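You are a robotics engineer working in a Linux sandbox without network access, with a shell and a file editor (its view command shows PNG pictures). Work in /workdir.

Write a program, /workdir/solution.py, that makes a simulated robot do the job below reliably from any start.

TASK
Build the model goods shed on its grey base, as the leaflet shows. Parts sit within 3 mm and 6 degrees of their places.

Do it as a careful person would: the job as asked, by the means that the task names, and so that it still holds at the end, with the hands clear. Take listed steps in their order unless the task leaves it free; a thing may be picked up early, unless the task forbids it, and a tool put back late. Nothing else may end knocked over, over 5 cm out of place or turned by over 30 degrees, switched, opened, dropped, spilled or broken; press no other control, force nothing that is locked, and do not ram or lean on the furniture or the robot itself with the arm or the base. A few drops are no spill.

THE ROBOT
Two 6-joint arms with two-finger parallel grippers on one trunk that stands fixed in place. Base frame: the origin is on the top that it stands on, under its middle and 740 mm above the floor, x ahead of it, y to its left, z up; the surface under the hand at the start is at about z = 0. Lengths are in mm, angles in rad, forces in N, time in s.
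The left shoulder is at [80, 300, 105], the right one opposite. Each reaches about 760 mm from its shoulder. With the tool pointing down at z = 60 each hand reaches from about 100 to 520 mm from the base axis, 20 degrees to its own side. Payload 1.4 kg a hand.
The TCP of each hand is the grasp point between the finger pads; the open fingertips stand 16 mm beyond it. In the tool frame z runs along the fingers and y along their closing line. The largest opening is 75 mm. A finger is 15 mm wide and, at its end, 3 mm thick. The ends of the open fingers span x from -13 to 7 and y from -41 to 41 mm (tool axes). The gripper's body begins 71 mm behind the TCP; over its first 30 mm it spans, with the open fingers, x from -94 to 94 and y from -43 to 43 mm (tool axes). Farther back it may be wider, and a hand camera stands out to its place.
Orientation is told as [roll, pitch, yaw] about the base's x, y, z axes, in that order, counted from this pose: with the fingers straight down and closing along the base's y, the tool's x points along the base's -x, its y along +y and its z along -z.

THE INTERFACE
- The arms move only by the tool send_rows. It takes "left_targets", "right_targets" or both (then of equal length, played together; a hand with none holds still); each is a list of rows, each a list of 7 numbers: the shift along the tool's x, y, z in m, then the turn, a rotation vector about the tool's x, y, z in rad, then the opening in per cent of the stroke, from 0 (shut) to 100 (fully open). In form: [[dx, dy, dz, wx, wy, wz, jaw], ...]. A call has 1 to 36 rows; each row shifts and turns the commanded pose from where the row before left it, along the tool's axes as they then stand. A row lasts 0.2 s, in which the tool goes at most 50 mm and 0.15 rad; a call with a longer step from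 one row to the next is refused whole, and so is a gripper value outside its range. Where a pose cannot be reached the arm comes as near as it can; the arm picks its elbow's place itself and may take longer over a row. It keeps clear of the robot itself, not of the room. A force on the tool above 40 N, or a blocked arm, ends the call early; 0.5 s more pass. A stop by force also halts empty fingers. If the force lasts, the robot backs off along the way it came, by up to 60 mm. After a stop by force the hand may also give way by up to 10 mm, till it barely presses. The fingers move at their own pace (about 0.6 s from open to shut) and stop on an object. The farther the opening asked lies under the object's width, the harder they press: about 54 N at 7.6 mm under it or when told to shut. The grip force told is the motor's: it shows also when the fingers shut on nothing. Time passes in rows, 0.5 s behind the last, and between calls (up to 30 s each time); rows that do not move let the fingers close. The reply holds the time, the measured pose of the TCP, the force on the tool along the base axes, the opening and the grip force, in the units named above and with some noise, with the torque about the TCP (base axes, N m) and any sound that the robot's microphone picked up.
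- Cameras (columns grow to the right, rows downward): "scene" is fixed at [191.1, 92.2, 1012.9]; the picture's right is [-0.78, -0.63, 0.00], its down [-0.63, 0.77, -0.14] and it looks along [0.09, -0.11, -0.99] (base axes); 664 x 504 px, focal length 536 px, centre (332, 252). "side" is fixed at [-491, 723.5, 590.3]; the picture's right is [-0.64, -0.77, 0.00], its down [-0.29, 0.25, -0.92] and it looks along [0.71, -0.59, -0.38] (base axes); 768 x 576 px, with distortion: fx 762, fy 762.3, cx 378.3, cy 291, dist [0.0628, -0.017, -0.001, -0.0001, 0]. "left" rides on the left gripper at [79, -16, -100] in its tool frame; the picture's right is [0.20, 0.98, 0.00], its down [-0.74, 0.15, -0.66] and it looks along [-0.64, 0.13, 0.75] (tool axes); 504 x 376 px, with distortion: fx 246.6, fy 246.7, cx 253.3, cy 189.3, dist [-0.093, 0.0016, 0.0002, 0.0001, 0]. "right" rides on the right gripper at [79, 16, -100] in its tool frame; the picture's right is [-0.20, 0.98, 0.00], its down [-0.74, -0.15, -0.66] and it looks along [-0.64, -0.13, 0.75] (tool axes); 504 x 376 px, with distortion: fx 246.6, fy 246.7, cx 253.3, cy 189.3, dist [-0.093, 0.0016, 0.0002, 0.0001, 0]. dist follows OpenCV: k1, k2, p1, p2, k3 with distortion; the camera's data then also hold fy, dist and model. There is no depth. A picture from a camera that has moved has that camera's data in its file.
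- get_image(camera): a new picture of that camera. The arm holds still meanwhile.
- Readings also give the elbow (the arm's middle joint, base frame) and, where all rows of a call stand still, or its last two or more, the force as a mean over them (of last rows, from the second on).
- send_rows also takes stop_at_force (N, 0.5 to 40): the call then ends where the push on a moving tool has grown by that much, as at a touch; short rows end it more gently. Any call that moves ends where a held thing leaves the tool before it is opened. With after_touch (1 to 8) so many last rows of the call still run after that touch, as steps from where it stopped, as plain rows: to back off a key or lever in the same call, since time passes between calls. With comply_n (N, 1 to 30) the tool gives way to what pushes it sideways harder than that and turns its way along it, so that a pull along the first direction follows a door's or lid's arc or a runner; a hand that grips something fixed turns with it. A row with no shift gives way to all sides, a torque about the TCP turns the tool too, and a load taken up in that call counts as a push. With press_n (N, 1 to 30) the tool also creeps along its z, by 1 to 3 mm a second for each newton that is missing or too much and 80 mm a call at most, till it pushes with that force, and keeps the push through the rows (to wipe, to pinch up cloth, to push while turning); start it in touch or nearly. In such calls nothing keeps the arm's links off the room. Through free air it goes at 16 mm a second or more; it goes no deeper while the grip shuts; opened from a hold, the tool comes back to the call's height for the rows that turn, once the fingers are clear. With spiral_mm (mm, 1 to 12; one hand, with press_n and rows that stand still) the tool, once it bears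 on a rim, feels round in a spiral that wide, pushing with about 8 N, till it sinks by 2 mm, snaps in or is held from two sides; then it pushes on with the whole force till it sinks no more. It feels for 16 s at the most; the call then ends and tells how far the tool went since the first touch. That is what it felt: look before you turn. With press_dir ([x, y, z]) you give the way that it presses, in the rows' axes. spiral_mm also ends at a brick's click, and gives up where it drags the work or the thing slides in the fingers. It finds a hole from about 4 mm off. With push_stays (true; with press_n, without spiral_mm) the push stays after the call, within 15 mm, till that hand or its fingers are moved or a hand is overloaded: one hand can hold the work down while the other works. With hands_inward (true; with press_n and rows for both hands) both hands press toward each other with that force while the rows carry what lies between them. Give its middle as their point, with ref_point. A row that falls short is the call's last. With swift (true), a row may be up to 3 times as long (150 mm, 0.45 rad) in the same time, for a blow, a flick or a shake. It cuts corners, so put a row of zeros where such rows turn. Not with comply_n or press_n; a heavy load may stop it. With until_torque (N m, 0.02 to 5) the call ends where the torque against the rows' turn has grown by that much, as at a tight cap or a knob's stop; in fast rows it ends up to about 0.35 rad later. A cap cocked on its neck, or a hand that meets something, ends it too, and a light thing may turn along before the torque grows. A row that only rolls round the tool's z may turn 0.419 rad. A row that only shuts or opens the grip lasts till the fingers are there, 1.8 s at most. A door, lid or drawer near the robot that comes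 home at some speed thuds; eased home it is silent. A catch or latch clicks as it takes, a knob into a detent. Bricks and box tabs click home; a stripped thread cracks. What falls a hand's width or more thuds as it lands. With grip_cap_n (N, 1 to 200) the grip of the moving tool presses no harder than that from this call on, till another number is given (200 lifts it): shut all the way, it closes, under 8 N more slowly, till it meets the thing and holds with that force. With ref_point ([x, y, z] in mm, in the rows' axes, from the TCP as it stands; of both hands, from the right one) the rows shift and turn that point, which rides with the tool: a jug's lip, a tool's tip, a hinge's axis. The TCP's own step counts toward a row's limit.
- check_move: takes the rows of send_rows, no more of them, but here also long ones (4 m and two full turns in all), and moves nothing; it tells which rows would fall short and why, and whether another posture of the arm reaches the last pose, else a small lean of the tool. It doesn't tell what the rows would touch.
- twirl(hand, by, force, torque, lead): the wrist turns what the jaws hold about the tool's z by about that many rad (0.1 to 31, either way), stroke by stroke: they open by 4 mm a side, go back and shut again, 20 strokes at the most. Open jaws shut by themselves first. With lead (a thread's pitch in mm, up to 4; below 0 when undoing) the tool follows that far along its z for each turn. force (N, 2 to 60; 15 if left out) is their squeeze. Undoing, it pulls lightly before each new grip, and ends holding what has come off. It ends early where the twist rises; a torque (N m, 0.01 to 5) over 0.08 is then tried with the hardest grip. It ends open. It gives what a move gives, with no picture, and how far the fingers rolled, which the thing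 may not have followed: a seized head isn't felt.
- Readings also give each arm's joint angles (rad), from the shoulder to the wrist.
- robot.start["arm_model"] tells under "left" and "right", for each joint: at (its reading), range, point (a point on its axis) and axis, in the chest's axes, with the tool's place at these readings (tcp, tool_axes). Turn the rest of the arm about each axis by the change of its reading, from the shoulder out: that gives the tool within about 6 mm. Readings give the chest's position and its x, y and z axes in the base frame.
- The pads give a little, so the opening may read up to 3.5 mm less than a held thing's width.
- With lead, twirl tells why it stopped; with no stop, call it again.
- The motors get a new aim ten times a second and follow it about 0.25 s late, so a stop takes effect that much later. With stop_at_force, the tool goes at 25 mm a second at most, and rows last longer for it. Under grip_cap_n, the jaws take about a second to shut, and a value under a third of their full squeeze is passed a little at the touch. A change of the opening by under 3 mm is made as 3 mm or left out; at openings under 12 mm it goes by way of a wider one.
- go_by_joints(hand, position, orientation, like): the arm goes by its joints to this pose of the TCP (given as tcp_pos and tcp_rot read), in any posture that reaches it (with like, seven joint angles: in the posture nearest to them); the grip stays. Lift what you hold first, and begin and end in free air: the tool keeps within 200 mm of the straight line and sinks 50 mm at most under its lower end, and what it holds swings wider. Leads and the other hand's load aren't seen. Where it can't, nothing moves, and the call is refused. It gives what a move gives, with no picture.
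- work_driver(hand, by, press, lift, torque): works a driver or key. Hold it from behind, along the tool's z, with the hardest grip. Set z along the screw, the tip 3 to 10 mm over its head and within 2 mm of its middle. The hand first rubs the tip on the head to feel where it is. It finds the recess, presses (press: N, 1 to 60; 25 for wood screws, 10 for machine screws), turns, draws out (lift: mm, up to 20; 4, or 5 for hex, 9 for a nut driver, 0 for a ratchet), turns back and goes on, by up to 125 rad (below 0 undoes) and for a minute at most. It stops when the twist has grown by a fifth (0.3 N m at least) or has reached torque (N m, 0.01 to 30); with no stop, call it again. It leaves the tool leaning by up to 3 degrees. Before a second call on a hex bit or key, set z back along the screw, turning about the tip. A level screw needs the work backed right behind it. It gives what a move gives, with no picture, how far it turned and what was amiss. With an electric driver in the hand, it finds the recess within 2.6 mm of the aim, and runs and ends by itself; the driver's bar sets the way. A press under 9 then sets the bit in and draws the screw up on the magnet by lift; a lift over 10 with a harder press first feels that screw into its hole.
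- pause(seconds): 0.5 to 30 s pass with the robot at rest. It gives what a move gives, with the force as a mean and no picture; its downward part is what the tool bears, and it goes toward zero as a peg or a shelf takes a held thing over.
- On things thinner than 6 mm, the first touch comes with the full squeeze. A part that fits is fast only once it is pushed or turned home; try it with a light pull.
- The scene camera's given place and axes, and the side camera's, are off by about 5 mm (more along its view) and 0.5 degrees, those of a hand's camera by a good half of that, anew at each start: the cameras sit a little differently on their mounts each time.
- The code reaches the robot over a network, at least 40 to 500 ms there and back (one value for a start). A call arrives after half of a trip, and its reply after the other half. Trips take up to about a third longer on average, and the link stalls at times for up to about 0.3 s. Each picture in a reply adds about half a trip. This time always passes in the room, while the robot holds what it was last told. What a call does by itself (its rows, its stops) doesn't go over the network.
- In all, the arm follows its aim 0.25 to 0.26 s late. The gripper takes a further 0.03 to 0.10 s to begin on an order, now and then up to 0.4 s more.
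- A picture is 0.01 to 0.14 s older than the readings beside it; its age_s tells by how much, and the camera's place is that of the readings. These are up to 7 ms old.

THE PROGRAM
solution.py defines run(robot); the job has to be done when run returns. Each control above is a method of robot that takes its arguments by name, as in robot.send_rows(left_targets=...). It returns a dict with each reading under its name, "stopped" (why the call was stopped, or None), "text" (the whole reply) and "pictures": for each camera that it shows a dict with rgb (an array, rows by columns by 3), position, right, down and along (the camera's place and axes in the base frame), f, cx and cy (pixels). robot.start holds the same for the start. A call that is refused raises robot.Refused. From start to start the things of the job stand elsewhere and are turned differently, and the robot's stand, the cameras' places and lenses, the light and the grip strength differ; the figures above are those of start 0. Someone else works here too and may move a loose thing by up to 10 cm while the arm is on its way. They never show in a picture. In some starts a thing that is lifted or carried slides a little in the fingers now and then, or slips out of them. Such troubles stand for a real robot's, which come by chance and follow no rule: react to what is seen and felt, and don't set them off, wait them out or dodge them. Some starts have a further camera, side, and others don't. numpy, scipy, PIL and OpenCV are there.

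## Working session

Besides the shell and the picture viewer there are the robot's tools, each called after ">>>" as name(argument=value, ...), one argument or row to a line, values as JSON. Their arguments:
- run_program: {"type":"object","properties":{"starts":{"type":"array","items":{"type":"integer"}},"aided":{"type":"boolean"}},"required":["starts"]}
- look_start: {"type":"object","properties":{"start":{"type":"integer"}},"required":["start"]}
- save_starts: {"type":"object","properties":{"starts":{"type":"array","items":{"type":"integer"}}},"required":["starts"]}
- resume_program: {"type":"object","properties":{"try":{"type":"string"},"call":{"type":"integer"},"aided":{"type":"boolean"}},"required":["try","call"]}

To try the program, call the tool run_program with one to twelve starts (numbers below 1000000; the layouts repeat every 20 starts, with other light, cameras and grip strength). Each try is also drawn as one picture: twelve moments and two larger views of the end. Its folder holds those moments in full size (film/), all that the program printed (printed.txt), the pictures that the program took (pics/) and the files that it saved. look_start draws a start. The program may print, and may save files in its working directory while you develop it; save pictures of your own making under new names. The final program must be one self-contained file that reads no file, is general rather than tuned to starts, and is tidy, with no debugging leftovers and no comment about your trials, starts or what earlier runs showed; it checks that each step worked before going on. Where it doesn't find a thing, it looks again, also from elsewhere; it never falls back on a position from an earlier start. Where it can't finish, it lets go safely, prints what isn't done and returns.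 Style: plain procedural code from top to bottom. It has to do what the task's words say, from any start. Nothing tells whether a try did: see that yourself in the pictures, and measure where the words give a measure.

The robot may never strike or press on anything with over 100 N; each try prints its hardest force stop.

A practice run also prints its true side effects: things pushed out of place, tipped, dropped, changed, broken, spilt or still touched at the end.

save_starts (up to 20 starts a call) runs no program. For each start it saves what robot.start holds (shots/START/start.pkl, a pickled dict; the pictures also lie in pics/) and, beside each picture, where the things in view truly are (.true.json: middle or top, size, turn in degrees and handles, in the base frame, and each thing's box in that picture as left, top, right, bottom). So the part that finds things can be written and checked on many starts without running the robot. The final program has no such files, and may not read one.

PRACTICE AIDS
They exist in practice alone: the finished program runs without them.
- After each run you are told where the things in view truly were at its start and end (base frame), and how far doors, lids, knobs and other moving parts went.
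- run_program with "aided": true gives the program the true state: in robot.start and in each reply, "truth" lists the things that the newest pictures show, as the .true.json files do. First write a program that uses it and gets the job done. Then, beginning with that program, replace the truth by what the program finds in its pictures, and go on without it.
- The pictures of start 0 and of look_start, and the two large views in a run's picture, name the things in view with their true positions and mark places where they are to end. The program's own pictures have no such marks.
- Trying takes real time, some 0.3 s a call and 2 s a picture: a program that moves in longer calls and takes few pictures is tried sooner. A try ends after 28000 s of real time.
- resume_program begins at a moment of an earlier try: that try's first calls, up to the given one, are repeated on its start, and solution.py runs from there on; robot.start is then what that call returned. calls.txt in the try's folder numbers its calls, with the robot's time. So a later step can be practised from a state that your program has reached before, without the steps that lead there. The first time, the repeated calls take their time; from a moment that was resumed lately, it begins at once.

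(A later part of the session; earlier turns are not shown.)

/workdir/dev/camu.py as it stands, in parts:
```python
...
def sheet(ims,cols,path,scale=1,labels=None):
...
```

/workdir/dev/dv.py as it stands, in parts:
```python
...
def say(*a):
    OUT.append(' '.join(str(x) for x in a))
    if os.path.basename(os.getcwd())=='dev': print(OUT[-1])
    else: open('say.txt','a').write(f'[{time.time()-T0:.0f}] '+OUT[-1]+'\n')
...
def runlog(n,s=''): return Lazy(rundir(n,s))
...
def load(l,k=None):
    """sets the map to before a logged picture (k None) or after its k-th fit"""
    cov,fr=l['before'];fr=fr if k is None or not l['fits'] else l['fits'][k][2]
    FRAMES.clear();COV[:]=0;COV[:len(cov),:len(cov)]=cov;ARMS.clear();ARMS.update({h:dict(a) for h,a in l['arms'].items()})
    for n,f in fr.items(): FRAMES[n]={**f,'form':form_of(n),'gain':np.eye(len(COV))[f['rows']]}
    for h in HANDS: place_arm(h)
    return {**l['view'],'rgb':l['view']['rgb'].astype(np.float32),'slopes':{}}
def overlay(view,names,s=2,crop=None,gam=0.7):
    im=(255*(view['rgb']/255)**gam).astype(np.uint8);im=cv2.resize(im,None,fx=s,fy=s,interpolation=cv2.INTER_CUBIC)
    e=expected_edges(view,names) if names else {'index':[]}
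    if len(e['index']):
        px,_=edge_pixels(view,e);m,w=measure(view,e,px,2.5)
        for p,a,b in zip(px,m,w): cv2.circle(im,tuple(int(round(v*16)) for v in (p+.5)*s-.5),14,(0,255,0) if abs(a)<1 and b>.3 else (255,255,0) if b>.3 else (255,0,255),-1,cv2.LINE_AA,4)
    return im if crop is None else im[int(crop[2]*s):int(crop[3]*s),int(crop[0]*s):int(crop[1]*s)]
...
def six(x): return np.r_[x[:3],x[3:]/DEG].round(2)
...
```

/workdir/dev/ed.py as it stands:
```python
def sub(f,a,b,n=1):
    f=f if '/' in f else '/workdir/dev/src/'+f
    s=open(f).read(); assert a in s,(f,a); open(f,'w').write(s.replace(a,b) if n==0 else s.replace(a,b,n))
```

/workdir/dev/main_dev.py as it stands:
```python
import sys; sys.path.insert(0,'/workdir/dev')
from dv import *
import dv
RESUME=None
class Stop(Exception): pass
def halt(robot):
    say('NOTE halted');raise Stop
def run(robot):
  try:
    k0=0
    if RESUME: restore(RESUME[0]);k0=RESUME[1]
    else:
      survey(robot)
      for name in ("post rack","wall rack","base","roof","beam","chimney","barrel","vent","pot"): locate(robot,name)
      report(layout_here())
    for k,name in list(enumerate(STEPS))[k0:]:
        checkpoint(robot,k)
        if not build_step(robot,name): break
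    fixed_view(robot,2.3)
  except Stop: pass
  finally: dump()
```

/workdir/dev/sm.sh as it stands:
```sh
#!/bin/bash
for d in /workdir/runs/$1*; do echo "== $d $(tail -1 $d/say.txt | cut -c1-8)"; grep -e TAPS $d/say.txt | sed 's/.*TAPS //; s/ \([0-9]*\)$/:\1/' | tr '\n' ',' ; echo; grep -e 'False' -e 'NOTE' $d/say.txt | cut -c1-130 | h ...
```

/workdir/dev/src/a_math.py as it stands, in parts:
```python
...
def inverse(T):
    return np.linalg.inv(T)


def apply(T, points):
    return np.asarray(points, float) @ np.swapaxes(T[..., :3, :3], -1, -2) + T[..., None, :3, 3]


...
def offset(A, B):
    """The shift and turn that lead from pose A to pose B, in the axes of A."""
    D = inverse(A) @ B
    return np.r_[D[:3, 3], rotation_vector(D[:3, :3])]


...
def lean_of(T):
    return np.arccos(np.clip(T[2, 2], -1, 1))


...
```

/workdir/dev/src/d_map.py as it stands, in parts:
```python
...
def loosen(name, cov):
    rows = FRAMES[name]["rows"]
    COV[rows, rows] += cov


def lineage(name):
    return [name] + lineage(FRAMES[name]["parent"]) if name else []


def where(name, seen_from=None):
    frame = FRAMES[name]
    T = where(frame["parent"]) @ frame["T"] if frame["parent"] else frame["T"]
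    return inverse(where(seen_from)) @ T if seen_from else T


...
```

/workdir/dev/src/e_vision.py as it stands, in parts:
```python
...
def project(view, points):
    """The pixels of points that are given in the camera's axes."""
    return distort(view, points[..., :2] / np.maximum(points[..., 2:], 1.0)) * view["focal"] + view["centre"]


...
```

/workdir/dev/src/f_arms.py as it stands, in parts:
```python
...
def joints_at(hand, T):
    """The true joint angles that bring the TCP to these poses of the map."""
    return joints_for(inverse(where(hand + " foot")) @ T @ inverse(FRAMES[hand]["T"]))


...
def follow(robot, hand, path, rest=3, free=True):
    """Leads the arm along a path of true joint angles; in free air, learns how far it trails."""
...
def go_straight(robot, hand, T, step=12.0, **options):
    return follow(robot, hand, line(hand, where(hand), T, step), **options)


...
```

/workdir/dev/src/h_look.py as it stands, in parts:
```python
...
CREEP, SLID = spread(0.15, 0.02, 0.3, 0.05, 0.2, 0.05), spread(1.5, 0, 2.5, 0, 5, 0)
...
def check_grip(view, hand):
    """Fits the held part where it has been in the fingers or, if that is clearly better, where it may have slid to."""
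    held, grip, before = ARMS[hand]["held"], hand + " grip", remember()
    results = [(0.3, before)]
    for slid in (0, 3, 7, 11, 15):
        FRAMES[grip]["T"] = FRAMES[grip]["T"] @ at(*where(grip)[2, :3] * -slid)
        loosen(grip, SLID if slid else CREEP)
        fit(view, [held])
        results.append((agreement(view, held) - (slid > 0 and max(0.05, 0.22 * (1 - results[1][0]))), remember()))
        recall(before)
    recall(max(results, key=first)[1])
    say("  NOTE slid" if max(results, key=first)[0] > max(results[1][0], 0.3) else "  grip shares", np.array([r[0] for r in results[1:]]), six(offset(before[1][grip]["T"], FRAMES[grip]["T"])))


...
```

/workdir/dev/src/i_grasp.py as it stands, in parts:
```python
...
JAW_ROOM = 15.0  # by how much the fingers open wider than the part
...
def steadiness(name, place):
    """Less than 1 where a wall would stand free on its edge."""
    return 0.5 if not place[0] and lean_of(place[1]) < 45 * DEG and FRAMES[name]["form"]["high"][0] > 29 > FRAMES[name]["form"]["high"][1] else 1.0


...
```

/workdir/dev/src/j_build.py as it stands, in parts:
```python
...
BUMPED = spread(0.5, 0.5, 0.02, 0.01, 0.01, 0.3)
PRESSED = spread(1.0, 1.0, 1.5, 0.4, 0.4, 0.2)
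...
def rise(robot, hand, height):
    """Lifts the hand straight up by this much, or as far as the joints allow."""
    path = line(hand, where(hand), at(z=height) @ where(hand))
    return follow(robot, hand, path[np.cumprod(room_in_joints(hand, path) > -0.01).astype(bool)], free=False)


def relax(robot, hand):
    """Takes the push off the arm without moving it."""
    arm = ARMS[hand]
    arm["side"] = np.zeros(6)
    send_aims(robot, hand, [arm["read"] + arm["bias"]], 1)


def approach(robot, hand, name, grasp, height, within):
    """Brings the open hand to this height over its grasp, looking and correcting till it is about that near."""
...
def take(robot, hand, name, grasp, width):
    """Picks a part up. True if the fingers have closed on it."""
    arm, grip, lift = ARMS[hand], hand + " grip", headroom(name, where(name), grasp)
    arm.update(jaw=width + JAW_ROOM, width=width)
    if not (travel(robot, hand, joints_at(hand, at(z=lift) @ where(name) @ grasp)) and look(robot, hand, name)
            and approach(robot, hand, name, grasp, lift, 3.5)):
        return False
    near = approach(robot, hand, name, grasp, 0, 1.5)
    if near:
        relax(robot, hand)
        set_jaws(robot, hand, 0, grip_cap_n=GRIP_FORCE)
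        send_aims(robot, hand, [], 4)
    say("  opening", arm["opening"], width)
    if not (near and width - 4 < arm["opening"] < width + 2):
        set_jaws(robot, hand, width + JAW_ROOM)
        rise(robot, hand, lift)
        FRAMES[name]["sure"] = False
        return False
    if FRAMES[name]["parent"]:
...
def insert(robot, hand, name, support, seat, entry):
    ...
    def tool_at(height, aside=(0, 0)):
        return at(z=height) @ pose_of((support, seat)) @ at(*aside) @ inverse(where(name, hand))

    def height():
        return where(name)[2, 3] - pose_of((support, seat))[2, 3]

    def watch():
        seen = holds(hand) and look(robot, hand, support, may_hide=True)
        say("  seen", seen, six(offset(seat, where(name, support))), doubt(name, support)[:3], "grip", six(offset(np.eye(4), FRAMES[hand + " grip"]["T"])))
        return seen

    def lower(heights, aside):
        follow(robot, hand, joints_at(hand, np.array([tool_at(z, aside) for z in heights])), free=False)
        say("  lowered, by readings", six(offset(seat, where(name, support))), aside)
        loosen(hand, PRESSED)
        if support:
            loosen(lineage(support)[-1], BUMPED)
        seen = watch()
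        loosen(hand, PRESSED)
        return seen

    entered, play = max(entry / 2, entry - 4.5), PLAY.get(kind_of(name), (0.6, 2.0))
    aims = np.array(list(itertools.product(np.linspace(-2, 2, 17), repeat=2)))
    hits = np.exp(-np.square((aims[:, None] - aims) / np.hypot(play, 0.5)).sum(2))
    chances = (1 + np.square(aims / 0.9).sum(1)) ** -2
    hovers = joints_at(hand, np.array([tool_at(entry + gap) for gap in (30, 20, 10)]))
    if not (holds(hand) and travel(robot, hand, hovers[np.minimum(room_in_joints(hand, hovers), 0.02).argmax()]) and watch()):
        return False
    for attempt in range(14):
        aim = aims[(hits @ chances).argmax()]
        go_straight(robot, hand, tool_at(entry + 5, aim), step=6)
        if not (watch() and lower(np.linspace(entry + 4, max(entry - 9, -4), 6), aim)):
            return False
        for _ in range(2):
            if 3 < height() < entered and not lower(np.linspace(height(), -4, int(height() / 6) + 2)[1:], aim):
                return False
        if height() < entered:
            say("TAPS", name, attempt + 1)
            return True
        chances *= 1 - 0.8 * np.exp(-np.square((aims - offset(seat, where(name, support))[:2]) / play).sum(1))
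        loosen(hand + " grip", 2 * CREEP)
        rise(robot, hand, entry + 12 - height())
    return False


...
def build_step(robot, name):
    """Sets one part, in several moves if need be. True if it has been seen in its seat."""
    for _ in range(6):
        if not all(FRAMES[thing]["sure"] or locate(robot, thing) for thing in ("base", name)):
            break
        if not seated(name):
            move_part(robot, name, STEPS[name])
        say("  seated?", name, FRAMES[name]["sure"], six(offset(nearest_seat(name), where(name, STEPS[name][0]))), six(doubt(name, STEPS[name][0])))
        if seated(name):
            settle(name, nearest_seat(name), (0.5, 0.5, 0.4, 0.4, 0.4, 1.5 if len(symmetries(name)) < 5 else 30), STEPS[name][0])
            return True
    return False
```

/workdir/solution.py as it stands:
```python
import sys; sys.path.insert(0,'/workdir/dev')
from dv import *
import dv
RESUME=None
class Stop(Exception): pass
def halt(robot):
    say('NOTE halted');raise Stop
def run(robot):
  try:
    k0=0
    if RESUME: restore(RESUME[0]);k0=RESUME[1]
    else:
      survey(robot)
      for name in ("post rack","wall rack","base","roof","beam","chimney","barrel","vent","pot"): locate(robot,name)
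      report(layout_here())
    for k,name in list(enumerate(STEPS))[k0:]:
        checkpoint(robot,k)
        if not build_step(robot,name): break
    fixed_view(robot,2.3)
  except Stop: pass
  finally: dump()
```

```bash
cd /workdir/dev; export OMP_NUM_THREADS=1; cat > /tmp/e1.py <<'EOF'
from ed import sub
sub('i_grasp.py','''    return 0.5 if not place[0] and lean_of(place[1]) < 45 * DEG and FRAMES[name]["form"]["high"][0] > 29 > FRAMES[name]["form"]["high"][1] else 1.0''',
'''    return 0.5 if name in RACK_SLOTS and not place[0] and lean_of(place[1]) < 45 * DEG else 1.0''')
sub('h_look.py','for slid in (0, 3, 7, 11, 15):','for slid in (0, -4, 3, 7, 11, 15):')
sub('h_look.py','(slid > 0 and max(','(slid != 0 and max(')
sub('j_build.py','''    near = approach(robot, hand, name, grasp, 0, 1.5)
    if near:
        relax(robot, hand)
''','''    lying, tight = lean_of(where(name)) > 45 * DEG, width + JAW_ROOM > STROKE
    near = (not tight or approach(robot, hand, name, grasp, 10, 1.2)) and approach(robot, hand, name, grasp, 0, 1.5)
    if near:
        if lying:
            go_straight(robot, hand, at(z=-2.5) @ where(name) @ grasp, free=False)
        relax(robot, hand)
''')
sub('j_build.py','''        follow(robot, hand, joints_at(hand, np.array([tool_at(z, aside) for z in heights])), free=False)
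        say("  lowered, by readings", six(offset(seat, where(name, support))), aside)
        loosen(hand, PRESSED)
        if support:
            loosen(lineage(support)[-1], BUMPED)
        seen = watch()
        loosen(hand, PRESSED)
        return seen
''','''        """Returns how high the part has stopped, by the readings or the picture, whichever says higher; None if unseen."""
        follow(robot, hand, joints_at(hand, np.array([tool_at(z, aside) for z in heights])), free=False)
        say("  lowered, by readings", six(offset(seat, where(name, support))), aside)
        felt = height()
        loosen(hand, PRESSED)
        if support:
            loosen(lineage(support)[-1], BUMPED)
        seen = watch()
        loosen(hand, PRESSED)
        return max(felt, height()) if seen else None
''')
sub('j_build.py','''    for attempt in range(14):
        aim = aims[(hits @ chances).argmax()]
        go_straight(robot, hand, tool_at(entry + 5, aim), step=6)
        if not (watch() and lower(np.linspace(entry + 4, max(entry - 9, -4), 6), aim)):
            return False
        for _ in range(2):
            if 3 < height() < entered and not lower(np.linspace(height(), -4, int(height() / 6) + 2)[1:], aim):
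                return False
        if height() < entered:
            say("TAPS", name, attempt + 1)
            return True
        chances *= 1 - 0.8 * np.exp(-np.square((aims - offset(seat, where(name, support))[:2]) / play).sum(1))
        loosen(hand + " grip", 2 * CREEP)
        rise(robot, hand, entry + 12 - height())
    return False
''','''    drift = np.zeros(2)
    for attempt in range(14):
        aim = aims[(hits @ chances).argmax()] - drift
        go_straight(robot, hand, tool_at(entry + 5, aim), step=6)
        stop = lower(np.linspace(entry + 4, max(entry - 9, -4), 6), aim) if watch() else None
        for _ in range(2):
            if stop is not None and 3 < stop < entered:
                stop = lower(np.linspace(height(), -4, int(abs(height()) / 6) + 2)[1:], aim)
        if stop is None or stop < entered:
            say("TAPS", name, attempt + 1, stop is not None)
            return stop is not None
        landed = offset(seat, where(name, support))[:2]
        drift = np.clip(drift + 0.4 * (landed - aim - drift), -2.5, 2.5)
        chances *= 1 - 0.8 * np.exp(-np.square((aims - landed) / play).sum(1))
        loosen(hand + " grip", 2 * CREEP)
        rise(robot, hand, entry + 12 - height())
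    return False
''')
sub('j_build.py','for _ in range(6):\n        if not all(','for _ in range(10):\n        if not all(')
EOF
PYTHONPATH=. python /tmp/e1.py; python -c "import dv"; sed -i 's/"TAPS", name, attempt + 1, stop is not None/"TAPS" if stop is not None else "NOTE unseen", name, attempt + 1/' src/j_build.py; cp main_dev.py ../solution.py
```

```text
(no output)
```

>>> run_program(
  starts=[1026,1029],
)

```text
start 1026: the program ran to its end; ended at 958 s after 434 calls; force stops 0; side effects: none; picture: runs/026_start1026/film.png
truly, at the start (base frame, mm): goods shed base middle [337.0, -46.0, 10.0], turned -89.0 degrees; grooved timber post middle [260.0, -227.0, 41.0], turned -90.0 degrees; grooved timber post middle [260.0, -275.0, 41.0], turned -90.0 degrees; grooved timber post middle [260.0, -323.0, 41.0], turned -90.0 degrees; grooved timber post middle [310.0, -227.0, 41.0], turned -90.0 degrees; grooved timber post middle [310.0, -275.0, 41.0], turned -90.0 degrees; grooved timber post middle [310.0, -323.0, 41.0], turned -90.0 degrees; door panel middle [261.0, 127.0, 35.0], turned -90.0 degrees; window panel middle [307.0, 127.0, 35.0], turned -90.0 degrees; window panel middle [353.0, 127.0, 35.0], turned -90.0 degrees; plain brick panel middle [399.0, 127.0, 35.0], turned -90.0 degrees; plastered partition middle [261.0, 217.0, 50.0], turned -90.0 degrees; brick gable middle [330.0, 217.0, 50.0], turned -90.0 degrees; brick gable middle [400.0, 217.0, 50.0], turned -90.0 degrees; ridge beam middle [583.0, 191.0, 8.0], turned -175.0 degrees; slate roof middle [430.0, -265.0, 26.0], turned -90.0 degrees
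truly, at the end (base frame, mm): goods shed base middle [337.0, -46.0, 10.0], turned -89.0 degrees; grooved timber post middle [296.0, -36.0, 42.0], turned -89.0 degrees; grooved timber post middle [376.0, 32.0, 42.0], turned -89.0 degrees; grooved timber post middle [296.0, 32.0, 42.0], turned 1.0 degrees; grooved timber post middle [377.0, -104.0, 42.0], turned 1.0 degrees; grooved timber post middle [297.0, -104.0, 42.0], turned 1.0 degrees; grooved timber post middle [376.0, -36.0, 42.0], turned -179.0 degrees; door panel middle [296.0, -2.0, 49.0], turned -90.0 degrees; window panel middle [376.0, -70.0, 49.0], turned -90.0 degrees; window panel middle [296.0, -70.0, 49.0], turned -89.0 degrees; plain brick panel middle [376.0, -1.0, 49.0], turned -90.0 degrees; plastered partition middle [337.0, -36.0, 64.0], turned 0.0 degrees; brick gable middle [335.0, 32.0, 64.0], turned 0.0 degrees; brick gable middle [336.0, -104.0, 64.0], turned 0.0 degrees; ridge beam middle [570.0, 190.0, 7.0], turned 130.0 degrees; slate roof middle [430.0, -265.0, 26.0], turned -90.0 degrees

start 1029: the program ran to its end; ended at 1243 s after 558 calls; force stops 0; side effects: none; picture: runs/026_start1029/film.png
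truly, at the start (base frame, mm): goods shed base middle [298.0, -68.0, 10.0], turned -90.0 degrees; grooved timber post middle [260.0, -227.0, 41.0], turned -90.0 degrees; grooved timber post middle [260.0, -275.0, 41.0], turned -90.0 degrees; grooved timber post middle [260.0, -323.0, 41.0], turned -90.0 degrees; grooved timber post middle [310.0, -227.0, 41.0], turned -90.0 degrees; grooved timber post middle [310.0, -275.0, 41.0], turned -90.0 degrees; grooved timber post middle [310.0, -323.0, 41.0], turned -90.0 degrees; door panel middle [261.0, 127.0, 35.0], turned -90.0 degrees; window panel middle [307.0, 127.0, 35.0], turned -90.0 degrees; window panel middle [353.0, 127.0, 35.0], turned -90.0 degrees; plain brick panel middle [399.0, 127.0, 35.0], turned -90.0 degrees; plastered partition middle [261.0, 217.0, 50.0], turned -90.0 degrees; brick gable middle [330.0, 217.0, 50.0], turned -90.0 degrees; brick gable middle [400.0, 217.0, 50.0], turned -90.0 degrees; ridge beam middle [518.0, 237.0, 8.0], turned 52.0 degrees; slate roof middle [423.0, -294.0, 26.0], turned -93.0 degrees
truly, at the end (base frame, mm): goods shed base middle [298.0, -69.0, 10.0], turned -90.0 degrees; grooved timber post middle [258.0, -58.0, 42.0], turned -90.0 degrees; grooved timber post middle [338.0, 10.0, 42.0], turned 90.0 degrees; grooved timber post middle [257.0, 10.0, 42.0], turned 90.0 degrees; grooved timber post middle [338.0, -127.0, 42.0], turned 90.0 degrees; grooved timber post middle [258.0, -127.0, 42.0], turned 90.0 degrees; grooved timber post middle [338.0, -58.0, 42.0], turned 89.0 degrees; door panel middle [257.0, -24.0, 49.0], turned -90.0 degrees; window panel middle [338.0, -93.0, 49.0], turned -90.0 degrees; window panel middle [257.0, -93.0, 49.0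], turned -90.0 degrees; plain brick panel middle [338.0, -24.0, 49.0], turned -90.0 degrees; plastered partition middle [297.0, -58.0, 64.0], turned 0.0 degrees; brick gable middle [297.0, 10.0, 64.0], turned 179.0 degrees; brick gable middle [297.0, -126.0, 64.0], turned 180.0 degrees; ridge beam middle [297.0, -57.0, 106.0], turned -90.0 degrees; slate roof middle [297.0, -58.0, 101.0], turned -90.0 degrees
```

```bash
cd /workdir/dev; ./sm.sh 026 30; grep -h -e 'STEP' -e opening ../runs/026_start1029/say.txt | cut -c1-140 | tail -24
```

```text
== /workdir/runs/026_start1026 [915] pa
post 1:1,post 2:1,post 3:1,post 4:4,post 5:1,post 6:2,partition:1,gable 1:2,gable 2:2,plain:1,window 1:1,door:1,window 2:7,
[104]   NOTE slid [0.67 0.62 0.65 0.74 0.52 0.55] [-0.87 -0.2   0.98  0.11 -0.37 -0.05]
[108]   NOTE slid [0.78 0.78 0.76 0.71 0.58 0.54] [ 1.11  0.02 -1.62 -0.05 -0.49  0.05]
[116]   NOTE slid [0.68 0.68 0.65 0.68 0.66 0.36] [ 1.23  0.02 -1.99 -0.01 -2.6  -0.01]
[182]   NOTE slid [0.78 0.87 0.76 0.81 0.55 0.54] [ 0.67 -0.   -0.98  0.01 -0.65 -0.03]
[213]   NOTE slid [0.75 0.78 0.77 0.66 0.45 0.41] [ 0.44 -0.02 -0.89 -0.01 -0.94  0.  ]
[392]   NOTE slid [0.79 0.77 0.81 0.62 0.57 0.59] [ 0.57  0.03  0.35 -0.    1.09 -0.02]
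[417]   NOTE slid [0.37 0.71 0.71 0.68 0.69 0.65] [ 1.08  0.02  4.61 -0.03 -4.61  0.17]
[445]   NOTE slid [0.79 0.73 0.8  0.37 0.06 0.31] [0.37 0.   0.16 0.01 0.6  0.03]
[488]   NOTE slid [0.65 0.68 0.67 0.58 0.41 0.39] [-1.04  0.02 -0.47 -0.01 -0.36  0.06]
[538]   NOTE slid [0.75 0.75 0.75 0.7  0.52 0.55] [ 0.2  -0.01 -0.68 -0.02 -0.98  0.01]
[793]   NOTE slid [ 0.84  0.89  0.93 -0.05 -0.05 -0.05] [ 0.7  -0.    0.6   0.    1.16 -0.  ]
[813] NOTE dropped beam [586.69 193.88  76.66] stopped in row 9 (left hand): the held thing left the tool; the commanded pose is n
[814] insert left beam -> False 0.0s
[814]   seated? beam False [ 224.83 -250.18  -21.43   -0.18    0.02  -85.3 ] [1.06 1.24 1.03 0.44 0.31 0.47]
[911] locate beam -> False 97.3s
[911] build_step beam -> False 110.2s
== /workdir/runs/026_start1029 [1117] p
post 1:2,post 2:1,post 3:1,post 4:2,post 5:1,post 6:1,partition:1,gable 1:1,gable 2:1,plain:1,window 1:1,door:1,window 2:1,beam:1,roof:1,chimney:1,vent:1,barrel:1,barrel:1,pot:1,
[120]   NOTE slid [0.61 0.51 0.64 0.45 0.39 0.34] [-0.74 -0.    0.92  0.    0.82 -0.04]
[196]   NOTE slid [0.58 0.54 0.54 0.52 0.64 0.32] [-2.44 -0.02  3.62 -0.    4.34 -0.  ]
[242]   NOTE slid [0.79 0.82 0.79 0.86 0.83 0.41] [-1.2   0.03  1.97 -0.01  2.28 -0.  ]
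[299]   NOTE slid [0.74 0.74 0.74 0.79 0.72 0.51] [-1.11 -0.02  1.87 -0.02  2.84  0.02]
[327]   NOTE slid [0.8  0.61 0.74 0.81 0.47 0.3 ] [-0.5  -0.03  0.89  0.32  0.01 -0.06]
[341]   NOTE slid [0.83 0.67 0.85 0.81 0.75 0.44] [-0.7   0.01  0.89 -0.    1.44 -0.01]
[394]   NOTE slid [0.76 0.64 0.78 0.37 0.7  0.59] [0.75 0.01 0.24 0.01 1.59 0.  ]
[536]   NOTE slid [0.79 0.79 0.7  0.63 0.56 0.46] [-0.85 -0.01 -0.74 -0.08 -0.64  0.07]
[746] take left beam -> False 20.6s
[746]   seated? beam False [ 275.59 -270.29  -97.85   -0.04    0.02  -38.81] [0.47 0.67 0.3  0.09 0.07 0.1 ]
[766] take left beam -> False 16.0s
[766]   seated? beam False [ 277.08 -271.51  -97.95   -0.05    0.01  -38.59] [0.44 0.89 0.4  0.1  0.08 0.18]
[802]   NOTE slid [0.44 0.49 0.46 0.35 0.18 0.25] [ 1.1  -0.01 -1.14 -0.    0.38  0.03]
[896]   NOTE slid [0.71 0.71 0.71 0.71 0.19 0.21] [-0.19 -0.02 -1.27  0.01 -2.33 -0.01]
[953]   NOTE slid [0.78 0.74 0.8  0.75 0.2  0.08] [-0.55  0.    0.98 -0.04 -0.27  0.04]
[1011]   NOTE slid [0.53 0.48 0.54 0.52 0.42 0.3 ] [-1.81  0.06  1.58 -0.02  2.85  0.02]
[560] STEP window 1 right 0.61 tilt 20 [-2.74  0.   60.52] 5.5 0.75 base [24. 40. 18.] 0
[590]   opening 5.0 5.5
[626] STEP door left 0.61 tilt 10 [ 9.56 -0.   63.86] 5.5 0.64 base [-44. -40.  18.] 0
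[643]   opening 5.0 5.5
[679] STEP window 2 left 0.66 tilt 20 [ 2.74 -0.   60.52] 5.5 0.75 base [ 24. -40.  18.] 0
[688]   opening 5.0 5.5
[725] STEP beam left 0.38 tilt 10 [-28.26   0.    19.8 ] 10 0.59 base [-10.   0.  98.] 0
[744]   opening 25.0 10
[750] STEP beam left 0.35 tilt 10 [-28.26   0.    19.8 ] 10 0.59 base [-10.   0.  98.] 0
[764]   opening 25.2 10
[769] STEP beam left 0.35 tilt 10 [-28.26   0.    19.8 ] 10 0.59 base [-10.   0.  98.] 0
[781]   opening 9.0 10
[815] STEP roof right 0.73 tilt 10 [50.87 -0.   50.92] 27.8 0.75 base [-10.   0.  75.] 0
[836]   opening 27.6 27.8
[868] STEP chimney left 0.71 tilt 30 [ 0.  0. 36.] 21.8 0.89 roof [50.   0.  43.2] 0
[887]   opening 21.0 21.8
[922] STEP vent right 0.6 tilt 20 [-4.1   0.   34.28] 17.0 0.65 roof [-47.    0.   43.2] 0
[942]   opening 14.8 17.0
[980] STEP barrel right 0.41 tilt -30 [-6.58  2.39 29.79] 21.4 0.68 base [ 85. -36.  14.] 0
[995]   opening 20.4 21.4
[1032] STEP barrel right 0.39 tilt -31 [-6.58  2.39 29.79] 21.4 0.68 base [ 85. -36.  14.] 0
[1042]   opening 20.4 21.4
[1069] STEP pot right 0.45 tilt 20 [-3.08  0.   27.46] 13.3 0.61 chimney [ 0.  0. 36.] 0
[1084]   opening 11.6 13.3
```

```bash
cd /workdir/dev; sed -n '/CHECKPOINT 13/,$p' ../runs/026_start1026/say.txt | grep -v -e '  fit' -e route -e pass_thr | cut -c1-260 | head -40;  sed -n '/CHECKPOINT 13/,/CHECKPOINT 14/p' ../runs/026_start1029/say.txt | grep -v -e route -e pass_thr | cut -c1-200 | head -24
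```

```text
[801] CHECKPOINT 13 clock 823.6
[801] STEP beam left 0.03 tilt 30 [-74.5    0.    18.26] 10 0.53 None [449.43  48.66   0.  ] 0
[801] plan_move beam -> True 0.2s
[805]   approach 25 [ 1.24 -0.08 -0.66 -0.04 -0.33 -0.22] [0.73 0.28 0.56 0.3  0.21 0.21]
[805]   approach 0 [13.51 -0.1  20.86 -0.04 -0.33 -0.22] [0.73 0.28 0.56 0.3  0.21 0.21]
[808]   approach 0 [ 0.99 -0.25  0.52 -0.07 -0.04 -0.04] [0.66 0.27 0.49 0.3  0.18 0.19]
[811]   opening 8.7 10
[811]   grip [ 1.48  0.    0.72 -0.    0.09  0.  ] [0.64 0.15 0.79 0.3  0.28 0.4 ]
[813] NOTE dropped beam [586.69 193.88  76.66] stopped in row 9 (left hand): the held thing left the tool; the commanded pose is now the measured one
[814] take left beam -> True 12.7s
[814] insert left beam -> False 0.0s
[814]   seated? beam False [ 224.83 -250.18  -21.43   -0.18    0.02  -85.3 ] [1.06 1.24 1.03 0.44 0.31 0.47]
[829]   found beam [(0.65, array([534., 209.,  49.]), array([ 0.48, -0.48,  0.73])), (0.61, array([536., 204.,  65.]), array([-0.92,  0.34,  0.19])), (0.56, array([539., 197.,  45.]), array([0.67, 0.67, 0.33])), (0.54, array([538., 203.,  62.]), array([-0.59, 
[829] viewpoint -> left 0.1s
[837]   found beam [(0.59, array([544., 225.,  10.]), array([-0.23, -0.42,  0.88])), (0.46, array([541., 217.,  23.]), array([ 0.32,  0.54, -0.78])), (0.33, array([551., 225.,  22.]), array([-0.69, -0.65, -0.3 ])), (0.31, array([539., 216.,  14.]), array([0.7 
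[837] viewpoint -> left 0.1s
[843]   found beam [(1.57, array([540., 230.,  14.]), array([ 0.34,  0.29, -0.89])), (0.61, array([545., 230.,   2.]), array([-0.16, -0.13,  0.98])), (0.15, array([536., 230.,   6.]), array([0.78, 0.61, 0.14])), (0.01, array([546., 228.,  17.]), array([-0.64, 
[843]   judged [540.2  229.6   13.82] [ 0.34  0.29 -0.89] [0.   0.39] [0.   0.37]
[843]   judged [586.69 193.88  76.66] [-0.  0.  1.] [0. 0.] [0.   0.02]
[843] viewpoint -> left 0.1s
[850]   found beam [(1.22, array([552., 229.,   6.]), array([-0.7 , -0.67,  0.25])), (0.94, array([550., 222.,  15.]), array([-0.09, -0.06, -0.99])), (0.69, array([547., 224.,   2.]), array([0.03, 0.05, 1.  ])), (0.18, array([544., 221.,  12.]), array([ 0.59, 
[850]   judged [551.62 228.86   6.26] [-0.7  -0.67  0.25] [0.63 0.33 0.29] [0.51 0.19 0.3 ]
[850]   judged [549.74 222.31  15.48] [-0.09 -0.06 -0.99] [0.67 0.12 0.11] [0.51 0.12 0.15]
[851]   judged [586.69 193.88  76.66] [-0.  0.  1.] [0.14 0.   0.01] [0.2  0.   0.06]
[851] viewpoint -> left 0.1s
[860]   found beam [(0.84, array([545., 225.,  15.]), array([ 0.13,  0.12, -0.98])), (0.72, array([547., 233.,   5.]), array([-0.66, -0.59,  0.47])), (0.58, array([546., 224.,   2.]), array([-0.02,  0.  ,  1.  ])), (0.37, array([538., 227.,  10.]), array([ 0.6
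[860]   judged [545.21 224.63  15.34] [ 0.13  0.12 -0.98] [0.51 0.12 0.22] [0.17 0.1  0.16]
[860]   judged [546.53 232.55   5.08] [-0.66 -0.59  0.47] [0.61 0.49 0.19] [0.41 0.4  0.19]
[861]   judged [546.22 223.55   2.07] [-0.02  0.    1.  ] [0.42 0.3  0.55] [0.22 0.36 0.41]
[861]   judged [586.69 193.88  76.66] [-0.  0.  1.] [0.01 0.   0.03] [0.03 0.04 0.04]
[861] viewpoint -> left 0.1s
[870]   found beam [(2.34, array([554., 227.,   7.]), array([-0.76, -0.65, -0.08])), (1.67, array([551., 228.,  13.]), array([-0.51, -0.44, -0.74])), (0.99, array([544., 231.,   4.]), array([-0.43, -0.39,  0.82])), (0.31, array([551., 218.,  16.]), array([ 0.0
[870]   judged [553.89 227.14   6.58] [-0.76 -0.65 -0.08] [0.47 0.64 0.46] [0.52 0.51 0.26]
[870]   judged [551.19 227.96  12.51] [-0.51 -0.44 -0.74] [0.45 0.48 0.39] [0.35 0.46 0.36]
[871]   judged [586.69 193.88  76.66] [-0.  0.  1.] [0.   0.21 0.  ] [0.04 0.16 0.02]
[871] viewpoint -> left 0.1s
[880]   found beam [(1.32, array([549., 224.,   1.]), array([-0.11, -0.1 ,  0.99])), (0.77, array([544., 225.,  14.]), array([ 0.27,  0.25, -0.93])), (0.51, array([543., 219.,   6.]), array([0.74, 0.67, 0.  ])), (-0.21, array([551., 229.,  10.]), array([-0.7 ,
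[881]   judged [548.95 224.19   1.44] [-0.11 -0.1   0.99] [0.51 0.73 0.41] [0.4  0.57 0.37]
[881]   judged [586.69 193.88  76.66] [-0.  0.  1.] [0.24 0.   0.02] [0.17 0.03 0.04]
[881] viewpoint -> left 0.1s
[725] CHECKPOINT 13 clock 835.2
[725] STEP beam left 0.38 tilt 10 [-28.26   0.    19.8 ] 10 0.59 base [-10.   0.  98.] 0
[725] plan_move beam -> True 0.1s
[730]   fit 120 {'wall rack': (71, 1.0), 'beam': (107, 0.82)} 0.1s
[730]   approach 23 [-1.56 -2.94  2.75  0.08  0.25  0.08] [0.48 0.25 0.65 0.23 0.19 0.2 ]
[731]   fit 121 {'wall rack': (46, 1.0), 'beam': (90, 1.0)} 0.1s
[731]   approach 23 [-0.29  0.06  5.19 -0.58  0.28  0.2 ] [0.47 0.23 0.63 0.23 0.19 0.18]
[733]   fit 122 {'wall rack': (43, 1.0), 'beam': (91, 1.0)} 0.1s
[733]   approach 23 [-0.52 -0.28  4.34 -0.52  0.3   0.08] [0.44 0.22 0.63 0.24 0.19 0.17]
[733]   approach 0 [ 3.64 -0.06 27.26 -0.52  0.3   0.08] [0.44 0.22 0.63 0.24 0.19 0.17]
[736]   fit 123 {'wall rack': (4, 1.0), 'beam': (133, 0.66)} 0.1s
[736]   approach 0 [-2.87 -2.44 -4.    0.71 -1.02 -0.21] [0.48 0.23 0.63 0.26 0.19 0.18]
[738]   fit 124 {'wall rack': (4, 1.0), 'beam': (134, 0.66)} 0.1s
[738]   approach 0 [-2.42 -2.34 -3.28  0.59 -0.86 -0.1 ] [0.49 0.24 0.64 0.27 0.2  0.17]
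[740]   fit 125 {'beam': (179, 0.59)} 0.1s
[740]   approach 0 [ 4.05  4.35  2.71 -1.37  0.87  0.36] [0.5  0.24 0.67 0.28 0.2  0.18]
[742]   fit 126 {'beam': (152, 0.61)} 0.1s
[742]   approach 0 [ 4.31  3.17  7.1  -1.07  0.68  0.25] [0.51 0.24 0.69 0.29 0.21 0.18]
[744]   fit 127 {'wall rack': (3, 1.0), 'beam': (139, 0.66)} 0.1s
[744]   opening 25.0 10
[746] take left beam -> False 20.6s
[746]   seated? beam False [ 275.59 -270.29  -97.85   -0.04    0.02  -38.81] [0.47 0.67 0.3  0.09 0.07 0.1 ]
[746] viewpoint -> left 0.1s
[749]   fit 128 {'barrel': (52, 0.79)} 0.1s
```

```bash
cd /workdir/dev; export OMP_NUM_THREADS=1; python - <<'EOF'
from dv import *
L=runlog(26,'1026');n=len(L);print(n,[ (i,L[i]['hand']) for i in range(n-15,n)])
ims=[];lab=[]
for i in range(n-13,n-1):
    v=load(L[i]);
    if L[i]['hand']=='scene':
        p=project(v,apply(inverse(where(v['camera'])),[(560,200,0)]))[0].astype(int);im=overlay(v,[],3,(p[0]-67,p[0]+67,max(p[1]-50,0),max(p[1]-50,0)+100))
    else: im=overlay(v,[],.8)
    ims.append(im);lab.append(i)
sheet(ims,3,'/workdir/v/a.png',1,lab)
EOF
```

```text
154 [(139, 'left'), (140, 'left'), (141, 'left'), (142, 'scene'), (143, 'scene'), (144, 'left'), (145, 'left'), (146, 'left'), (147, 'left'), (148, 'left'), (149, 'left'), (150, 'left'), (151, 'left'), (152, 'left'), (153, 'scene')]
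```

View /workdir/v/a.png

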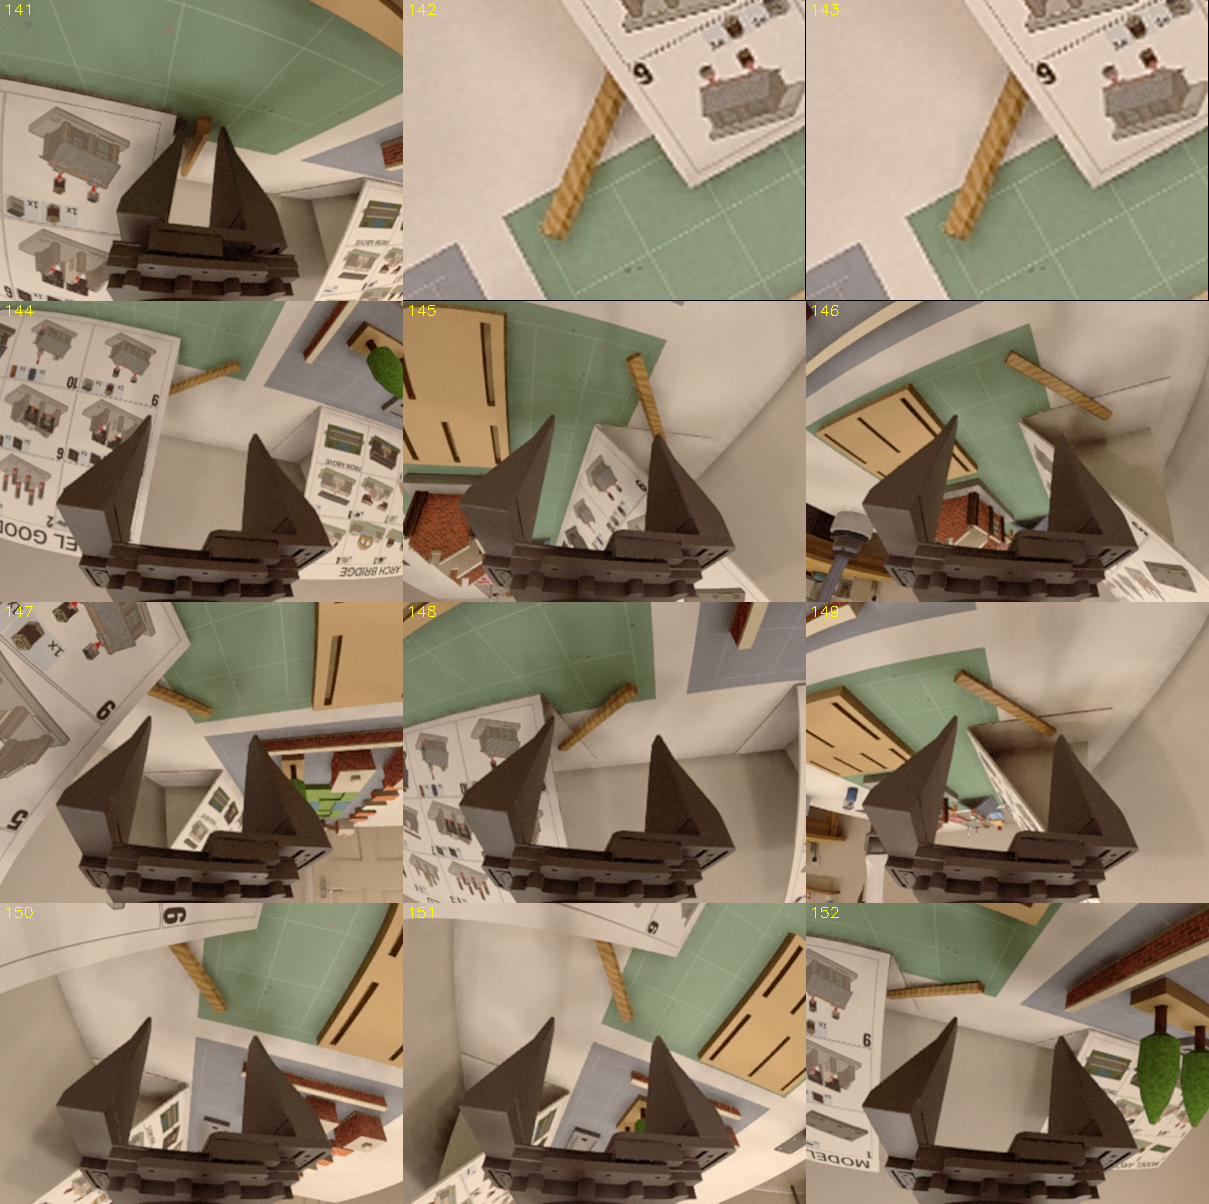

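```bash
cd /workdir/dev; export OMP_NUM_THREADS=1; python - <<'EOF'
from dv import *
L=runlog(26,'1029');p=None
for i in range(119,137):
    a=L[i]['arms']['left']
    if p is not None: print(i,'moved',(1000*(a['read']-p['read'])).round().astype(int),'aimmove',(1000*(a['aim']-p['aim'])).round().astype(int),'trail',(1000*(a['aim']-a['read'])).round().astype(int),a['side'].astype(int),'lead',(1000*(p['band']*a['side']+p['bias'])).round().astype(int))
    p=a
print(a['q'],a['band']*1000,a['bias']*1000)
EOF
sed -n '/CHECKPOINT 13/,/CHECKPOINT 14/p' ../runs/026_start1029/say.txt | grep -e approach | cut -c1-70 | tail -13
```

```text
120 moved [ 919  500 -604  346  322 1523] aimmove [ 921  550 -616  345  335 1529] trail [  4  26 -27  11  10   6] [ 1  1 -1  1  1  1] lead [  9  12 -13   8   7   9]
121 moved [  1  13 -34  11  -8  -3] aimmove [  6  20 -38  17 -29 -23] trail [  8  34 -31  17 -11 -14] [ 1  1 -1  1 -1 -1] lead [  7  15 -16   9 -13 -12]
122 moved [ 1  0  2 -2  0 -3] aimmove [  1   8 -13   7   0  -2] trail [  8  41 -47  26 -11 -13] [ 1  1 -1  1 -1 -1] lead [  7  18 -19  11 -12 -13]
123 moved [  3   8 113 -92  -9  -4] aimmove [   1  -22  170 -142    0   -1] trail [  7  11  10 -24  -2 -11] [ 1  1  1 -1 -1 -1] lead [  8  20  12 -15 -12 -13]
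124 moved [-5 -5  3 -2  4  3] aimmove [-14 -43   0  -3  23  22] trail [ -2 -27   7 -25  17   9] [-1 -1  1 -1  1  1] lead [  0 -22  11 -17   9   8]
125 moved [ -1 -18   3 -31  11   2] aimmove [  0  -2 -32  -1   3   0] trail [ -2 -12 -29   5   9   7] [-1 -1 -1 -1  1  1] lead [ -1 -23 -22 -20  11   8]
126 moved [  0   3 -20  25  -4  -1] aimmove [ -1  41  -2  34 -22   0] trail [ -2  27 -12  14  -9   8] [-1  1 -1  1 -1  1] lead [ -1  18 -24  13  -9   8]
127 moved [  0   5  39 -15  -3   2] aimmove [ -1   0  40 -35   0   0] trail [ -3  21 -11  -6  -7   7] [-1  1  1 -1 -1  1] lead [ -1  20  10 -17  -9   8]
128 moved [   86   -77  -110    58  -304 -1076] aimmove [   98   -75  -129    73  -308 -1094] trail [  9  24 -30   9 -10 -12] [ 1  1 -1 -1 -1 -1] lead [  7  21 -22 -14  -9 -12]
129 moved [ -84  101  -53   64  309 1067] aimmove [ -98  107  -50   75  331 1088] trail [ -5  30 -27  20  13   8] [-1  1 -1  1  1  1] lead [ -2  22 -24  15  10   8]
130 moved [  -1   -8  127 -101    4    7] aimmove [  -3  -61  161 -137    4    5] trail [ -7 -23   8 -17  13   6] [-1 -1  1 -1  1  1] lead [ -3 -19   7 -11  11   8]
131 moved [ -2  -5   8 -11   4  -1] aimmove [-2 -7  8 -5  1  0] trail [ -7 -26   7 -11  10   7] [-1 -1  1 -1  1  1] lead [ -4 -21   7 -13  12   8]
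132 moved [ 0 -3  6 12  0  1] aimmove [-1 -3  0 31  0  0] trail [ -8 -25   1   7  10   6] [-1 -1  1  1  1  1] lead [ -5 -22   7  16  11   8]
133 moved [  0  -6 -11 -13  -1  -3] aimmove [ -1  -1 -32 -30   0 -22] trail [ -8 -20 -20 -10  11 -12] [-1 -1 -1 -1  1 -1] lead [ -6 -23 -26 -13  11 -12]
134 moved [ -3  -7  33 -10   2  -1] aimmove [-1 -7 47 -6  0  0] trail [ -6 -21  -7  -5   9 -11] [-1 -1  1 -1  1 -1] lead [ -7 -22   6 -12  11 -12]
135 moved [  45 -149  -12  -10 -137 -945] aimmove [  59 -154    2  -15 -156 -945] trail [  8 -25   7 -11  -9 -11] [ 1 -1  1 -1 -1 -1] lead [  6 -22   3 -10  -9 -12]
136 moved [ -41  178 -150  133  133  945] aimmove [ -55  228 -178  159  154  964] trail [ -7  24 -22  15  12   9] [-1  1 -1  1  1  1] lead [ -6  23 -24  14  11   8]
[-0.16  1.02  0.62  1.43  0.15  1.07] [ 6.65 23.19 13.96 12.36 10.35  9.85] [ 0.19  0.23 -9.52  2.22  1.17 -1.81]
[738]   approach 0 [-2.42 -2.34 -3.28  0.59 -0.86 -0.1 ] [0.49 0.24 0.
[740]   approach 0 [ 4.05  4.35  2.71 -1.37  0.87  0.36] [0.5  0.24 0.
[742]   approach 0 [ 4.31  3.17  7.1  -1.07  0.68  0.25] [0.51 0.24 0.
[753]   approach 23 [ 1.83 -0.45  2.4  -0.6  -0.04  0.09] [0.46 0.23 0
[753]   approach 0 [ 5.85 -0.19 25.25 -0.6  -0.04  0.09] [0.46 0.23 0.
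[756]   approach 0 [ 0.73 -1.61 -2.85  0.48 -0.4   0.23] [0.5  0.24 0.
[758]   approach 0 [ 1.02 -0.39 -2.93  0.2  -0.01  0.16] [0.52 0.24 0.
[760]   approach 0 [-0.95 -3.84 -2.76  0.93 -0.45  0.1 ] [0.5  0.23 0.
[762]   approach 0 [ 3.25  2.53  2.34 -0.57  0.39  0.24] [0.52 0.25 0.
[773]   approach 23 [ 1.49 -1.07  1.46 -0.27  0.15  0.11] [0.47 0.25 0
[773]   approach 0 [ 5.59 -0.94 24.31 -0.27  0.15  0.11] [0.47 0.25 0.
[775]   approach 0 [ 0.35  0.39 -2.35  0.07 -0.06 -0.05] [0.54 0.24 0.
[777]   approach 0 [ 0.37  0.25 -1.84  0.07 -0.07 -0.07] [0.5  0.2  0.
```

```bash
cd /workdir/dev; sed -n '/CHECKPOINT 12/,/CHECKPOINT 13/p' ../runs/026_start1026/say.txt | grep -e STEP -e seen -e lowered -e 'grip \[' -e slid| cut -c1-150 | head -32; sed -n '/CHECKPOINT 17/,/CHECKPOINT 18/p' ../runs/026_start1029/say.txt | grep -e STEP -e seen -e lowered -e seated -e slid -e share\ | cut -c1-150
```

```text
[672] STEP window 2 left 0.62 tilt 20 [ 2.74 -0.   60.52] 5.5 0.75 base [ 24. -40.  18.] 0
[684]   grip [ 0.55 -0.    0.76  0.    0.19  0.  ] [0.74 0.15 0.65 0.3  0.25 0.4 ]
[692]   seen True [-2.53  3.6  91.63 -0.21  0.24 -0.65] [0.51 0.26 0.46] grip [-0.08 -0.    0.92 -0.03  0.13  0.12]
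[697]   seen True [ 1.37  0.02 61.93 -0.01 -0.2  -0.  ] [0.44 0.23 0.47] grip [-0.23  0.01  0.93 -0.03  0.03  0.21]
[702]   lowered, by readings [-1.01 -0.68 62.01 -0.28  1.3   0.07] [0. 0.]
[703]   seen True [-0.11 -0.86 62.3  -0.34  1.4   0.09] [0.51 0.22 0.5 ] grip [-0.25  0.    0.94 -0.02  0.01  0.24]
[711]   seen True [ 0.7  -1.03 67.1  -0.04  0.19  0.23] [0.57 0.21 0.56] grip [-0.32  0.    0.93  0.   -0.08  0.26]
[715]   lowered, by readings [-0.45 -1.47 62.48 -0.87  1.21  0.12] [0.29 0.34]
[716]   seen True [ 0.02 -1.52 62.33 -0.94  1.25  0.23] [0.53 0.21 0.55] grip [-0.29  0.    0.99  0.01 -0.07  0.27]
[723]   seen True [ 0.59  0.83 67.27 -0.16  0.14  0.06] [0.62 0.21 0.6 ] grip [-0.31  0.    1.    0.01 -0.14  0.29]
[728]   lowered, by readings [ 0.21  1.62 62.21 -0.37  0.62  0.12] [0.38 1.2 ]
[729]   seen True [ 0.37  1.27 61.97 -0.24  0.72  0.11] [0.62 0.2  0.58] grip [-0.34 -0.    1.01 -0.   -0.14  0.29]
[737]   seen True [-0.57  0.68 68.81 -0.28  0.34  0.13] [0.59 0.2  0.61] grip [-0.37  0.    1.   -0.01 -0.26  0.31]
[742]   lowered, by readings [-1.69  1.55 62.31 -0.33  0.97 -0.05] [-0.41  0.79]
[743]   seen True [-0.9   1.22 62.   -0.32  1.13 -0.08] [0.6  0.2  0.59] grip [-0.32  0.    1.02 -0.02 -0.27  0.31]
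[751]   seen True [ 0.39  1.09 66.6   0.02 -0.48 -0.  ] [0.53 0.2  0.63] grip [-0.3   0.    1.   -0.01 -0.16  0.31]
[755]   lowered, by readings [ 1.87  0.74 62.18 -0.2   0.88 -0.04] [0.99 0.15]
[757]   seen True [ 1.76  0.48 62.1  -0.14  0.96  0.07] [0.48 0.19 0.6 ] grip [-0.24 -0.    0.97 -0.   -0.2   0.32]
[764]   seen True [ 1.82 -1.13 65.9   0.03  0.12  0.13] [0.6  0.2  0.64] grip [-0.26 -0.    0.92 -0.01 -0.21  0.32]
[768]   lowered, by readings [ 1.04 -0.7  62.13 -0.64  0.51  0.1 ] [ 0.34 -0.04]
[770]   seen True [ 1.37 -0.87 61.89 -0.65  0.63  0.09] [0.48 0.2  0.62] grip [-0.24  0.    0.93 -0.01 -0.21  0.31]
[778]   seen True [-0.4   0.03 68.68 -0.15  0.19  0.11] [0.51 0.2  0.66] grip [-0.23  0.    0.86 -0.02 -0.22  0.33]
[783]   lowered, by readings [-0.4   0.59 50.53  0.3  -0.48  0.09] [-0.76  0.31]
[784]   seen True [-0.79  0.51 49.5   0.46 -0.38  0.01] [0.53 0.19 0.62] grip [-0.22  0.    0.93 -0.02 -0.27  0.33]
[792]   lowered, by readings [-0.71  0.42 -0.65 -0.02  0.01 -0.16] [-0.76  0.31]
[793]   NOTE slid [ 0.84  0.89  0.93 -0.05 -0.05 -0.05] [ 0.7  -0.    0.6   0.    1.16 -0.  ]
[793]   seen True [ 0.64  0.27 -0.48  0.01 -1.17  0.05] [1.08 0.19 0.76] grip [ 0.48  0.    1.53 -0.02  0.89  0.33]
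[980] STEP barrel right 0.41 tilt -30 [-6.58  2.39 29.79] 21.4 0.68 base [ 85. -36.  14.] 0
[1011]   NOTE slid [0.53 0.48 0.54 0.52 0.42 0.3 ] [-1.81  0.06  1.58 -0.02  2.85  0.02]
[1012]   seen True [-1.04  0.27 30.11 -0.38 -2.37 -0.31] [0.49 0.27 1.  ] grip [-0.45  0.07 -0.13 -0.02  3.05  0.02]
[1016]   seen True [-0.91  1.75  5.45  0.63  0.11 -0.19] [0.48 0.26 0.82] grip [-0.62  0.06  0.02 -0.02  3.13  0.01]
[1020]   lowered, by readings [ 0.85  0.16 -3.13 -0.27 -0.27 -0.06] [0. 0.]
[1021]   seen True [ 0.88  0.09 -3.11 -0.3  -0.3   0.02] [0.49 0.27 0.71] grip [-0.66  0.04  0.26 -0.02  3.18 -0.01]
[1029]   share barrel 0.87
[1029]   seated? barrel True [ 0.29  0.63 -3.71 -0.73 -0.81  0.09] [0.75 0.66 1.07 1.18 1.43 1.51]
[1032] STEP barrel right 0.39 tilt -31 [-6.58  2.39 29.79] 21.4 0.68 base [ 85. -36.  14.] 0
[1051]   seen True [-0.67 -0.4  35.44 -0.94  0.11 -0.23] [0.68 0.35 0.76] grip [-0.13  0.03  0.21 -0.01  0.39  0.02]
[1055]   seen True [ 1.75 -0.16  9.84 -0.56 -0.77  0.15] [0.35 0.24 0.7 ] grip [-0.01  0.02  0.23 -0.02  1.2  -0.  ]
[1059]   lowered, by readings [-0.13 -0.59 -3.44  0.03  0.07  0.1 ] [0. 0.]
[1061]   seen True [-0.15 -0.65 -3.49  0.01  0.1   0.1 ] [0.38 0.25 0.65] grip [ 0.04 -0.01  0.08 -0.01  1.23 -0.03]
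[1067]   share barrel 0.83
[1067]   seated? barrel True [-0.71 -0.32 -3.09 -0.26  0.1  -0.01] [0.69 0.65 1.33 1.21 1.33 1.51]
```

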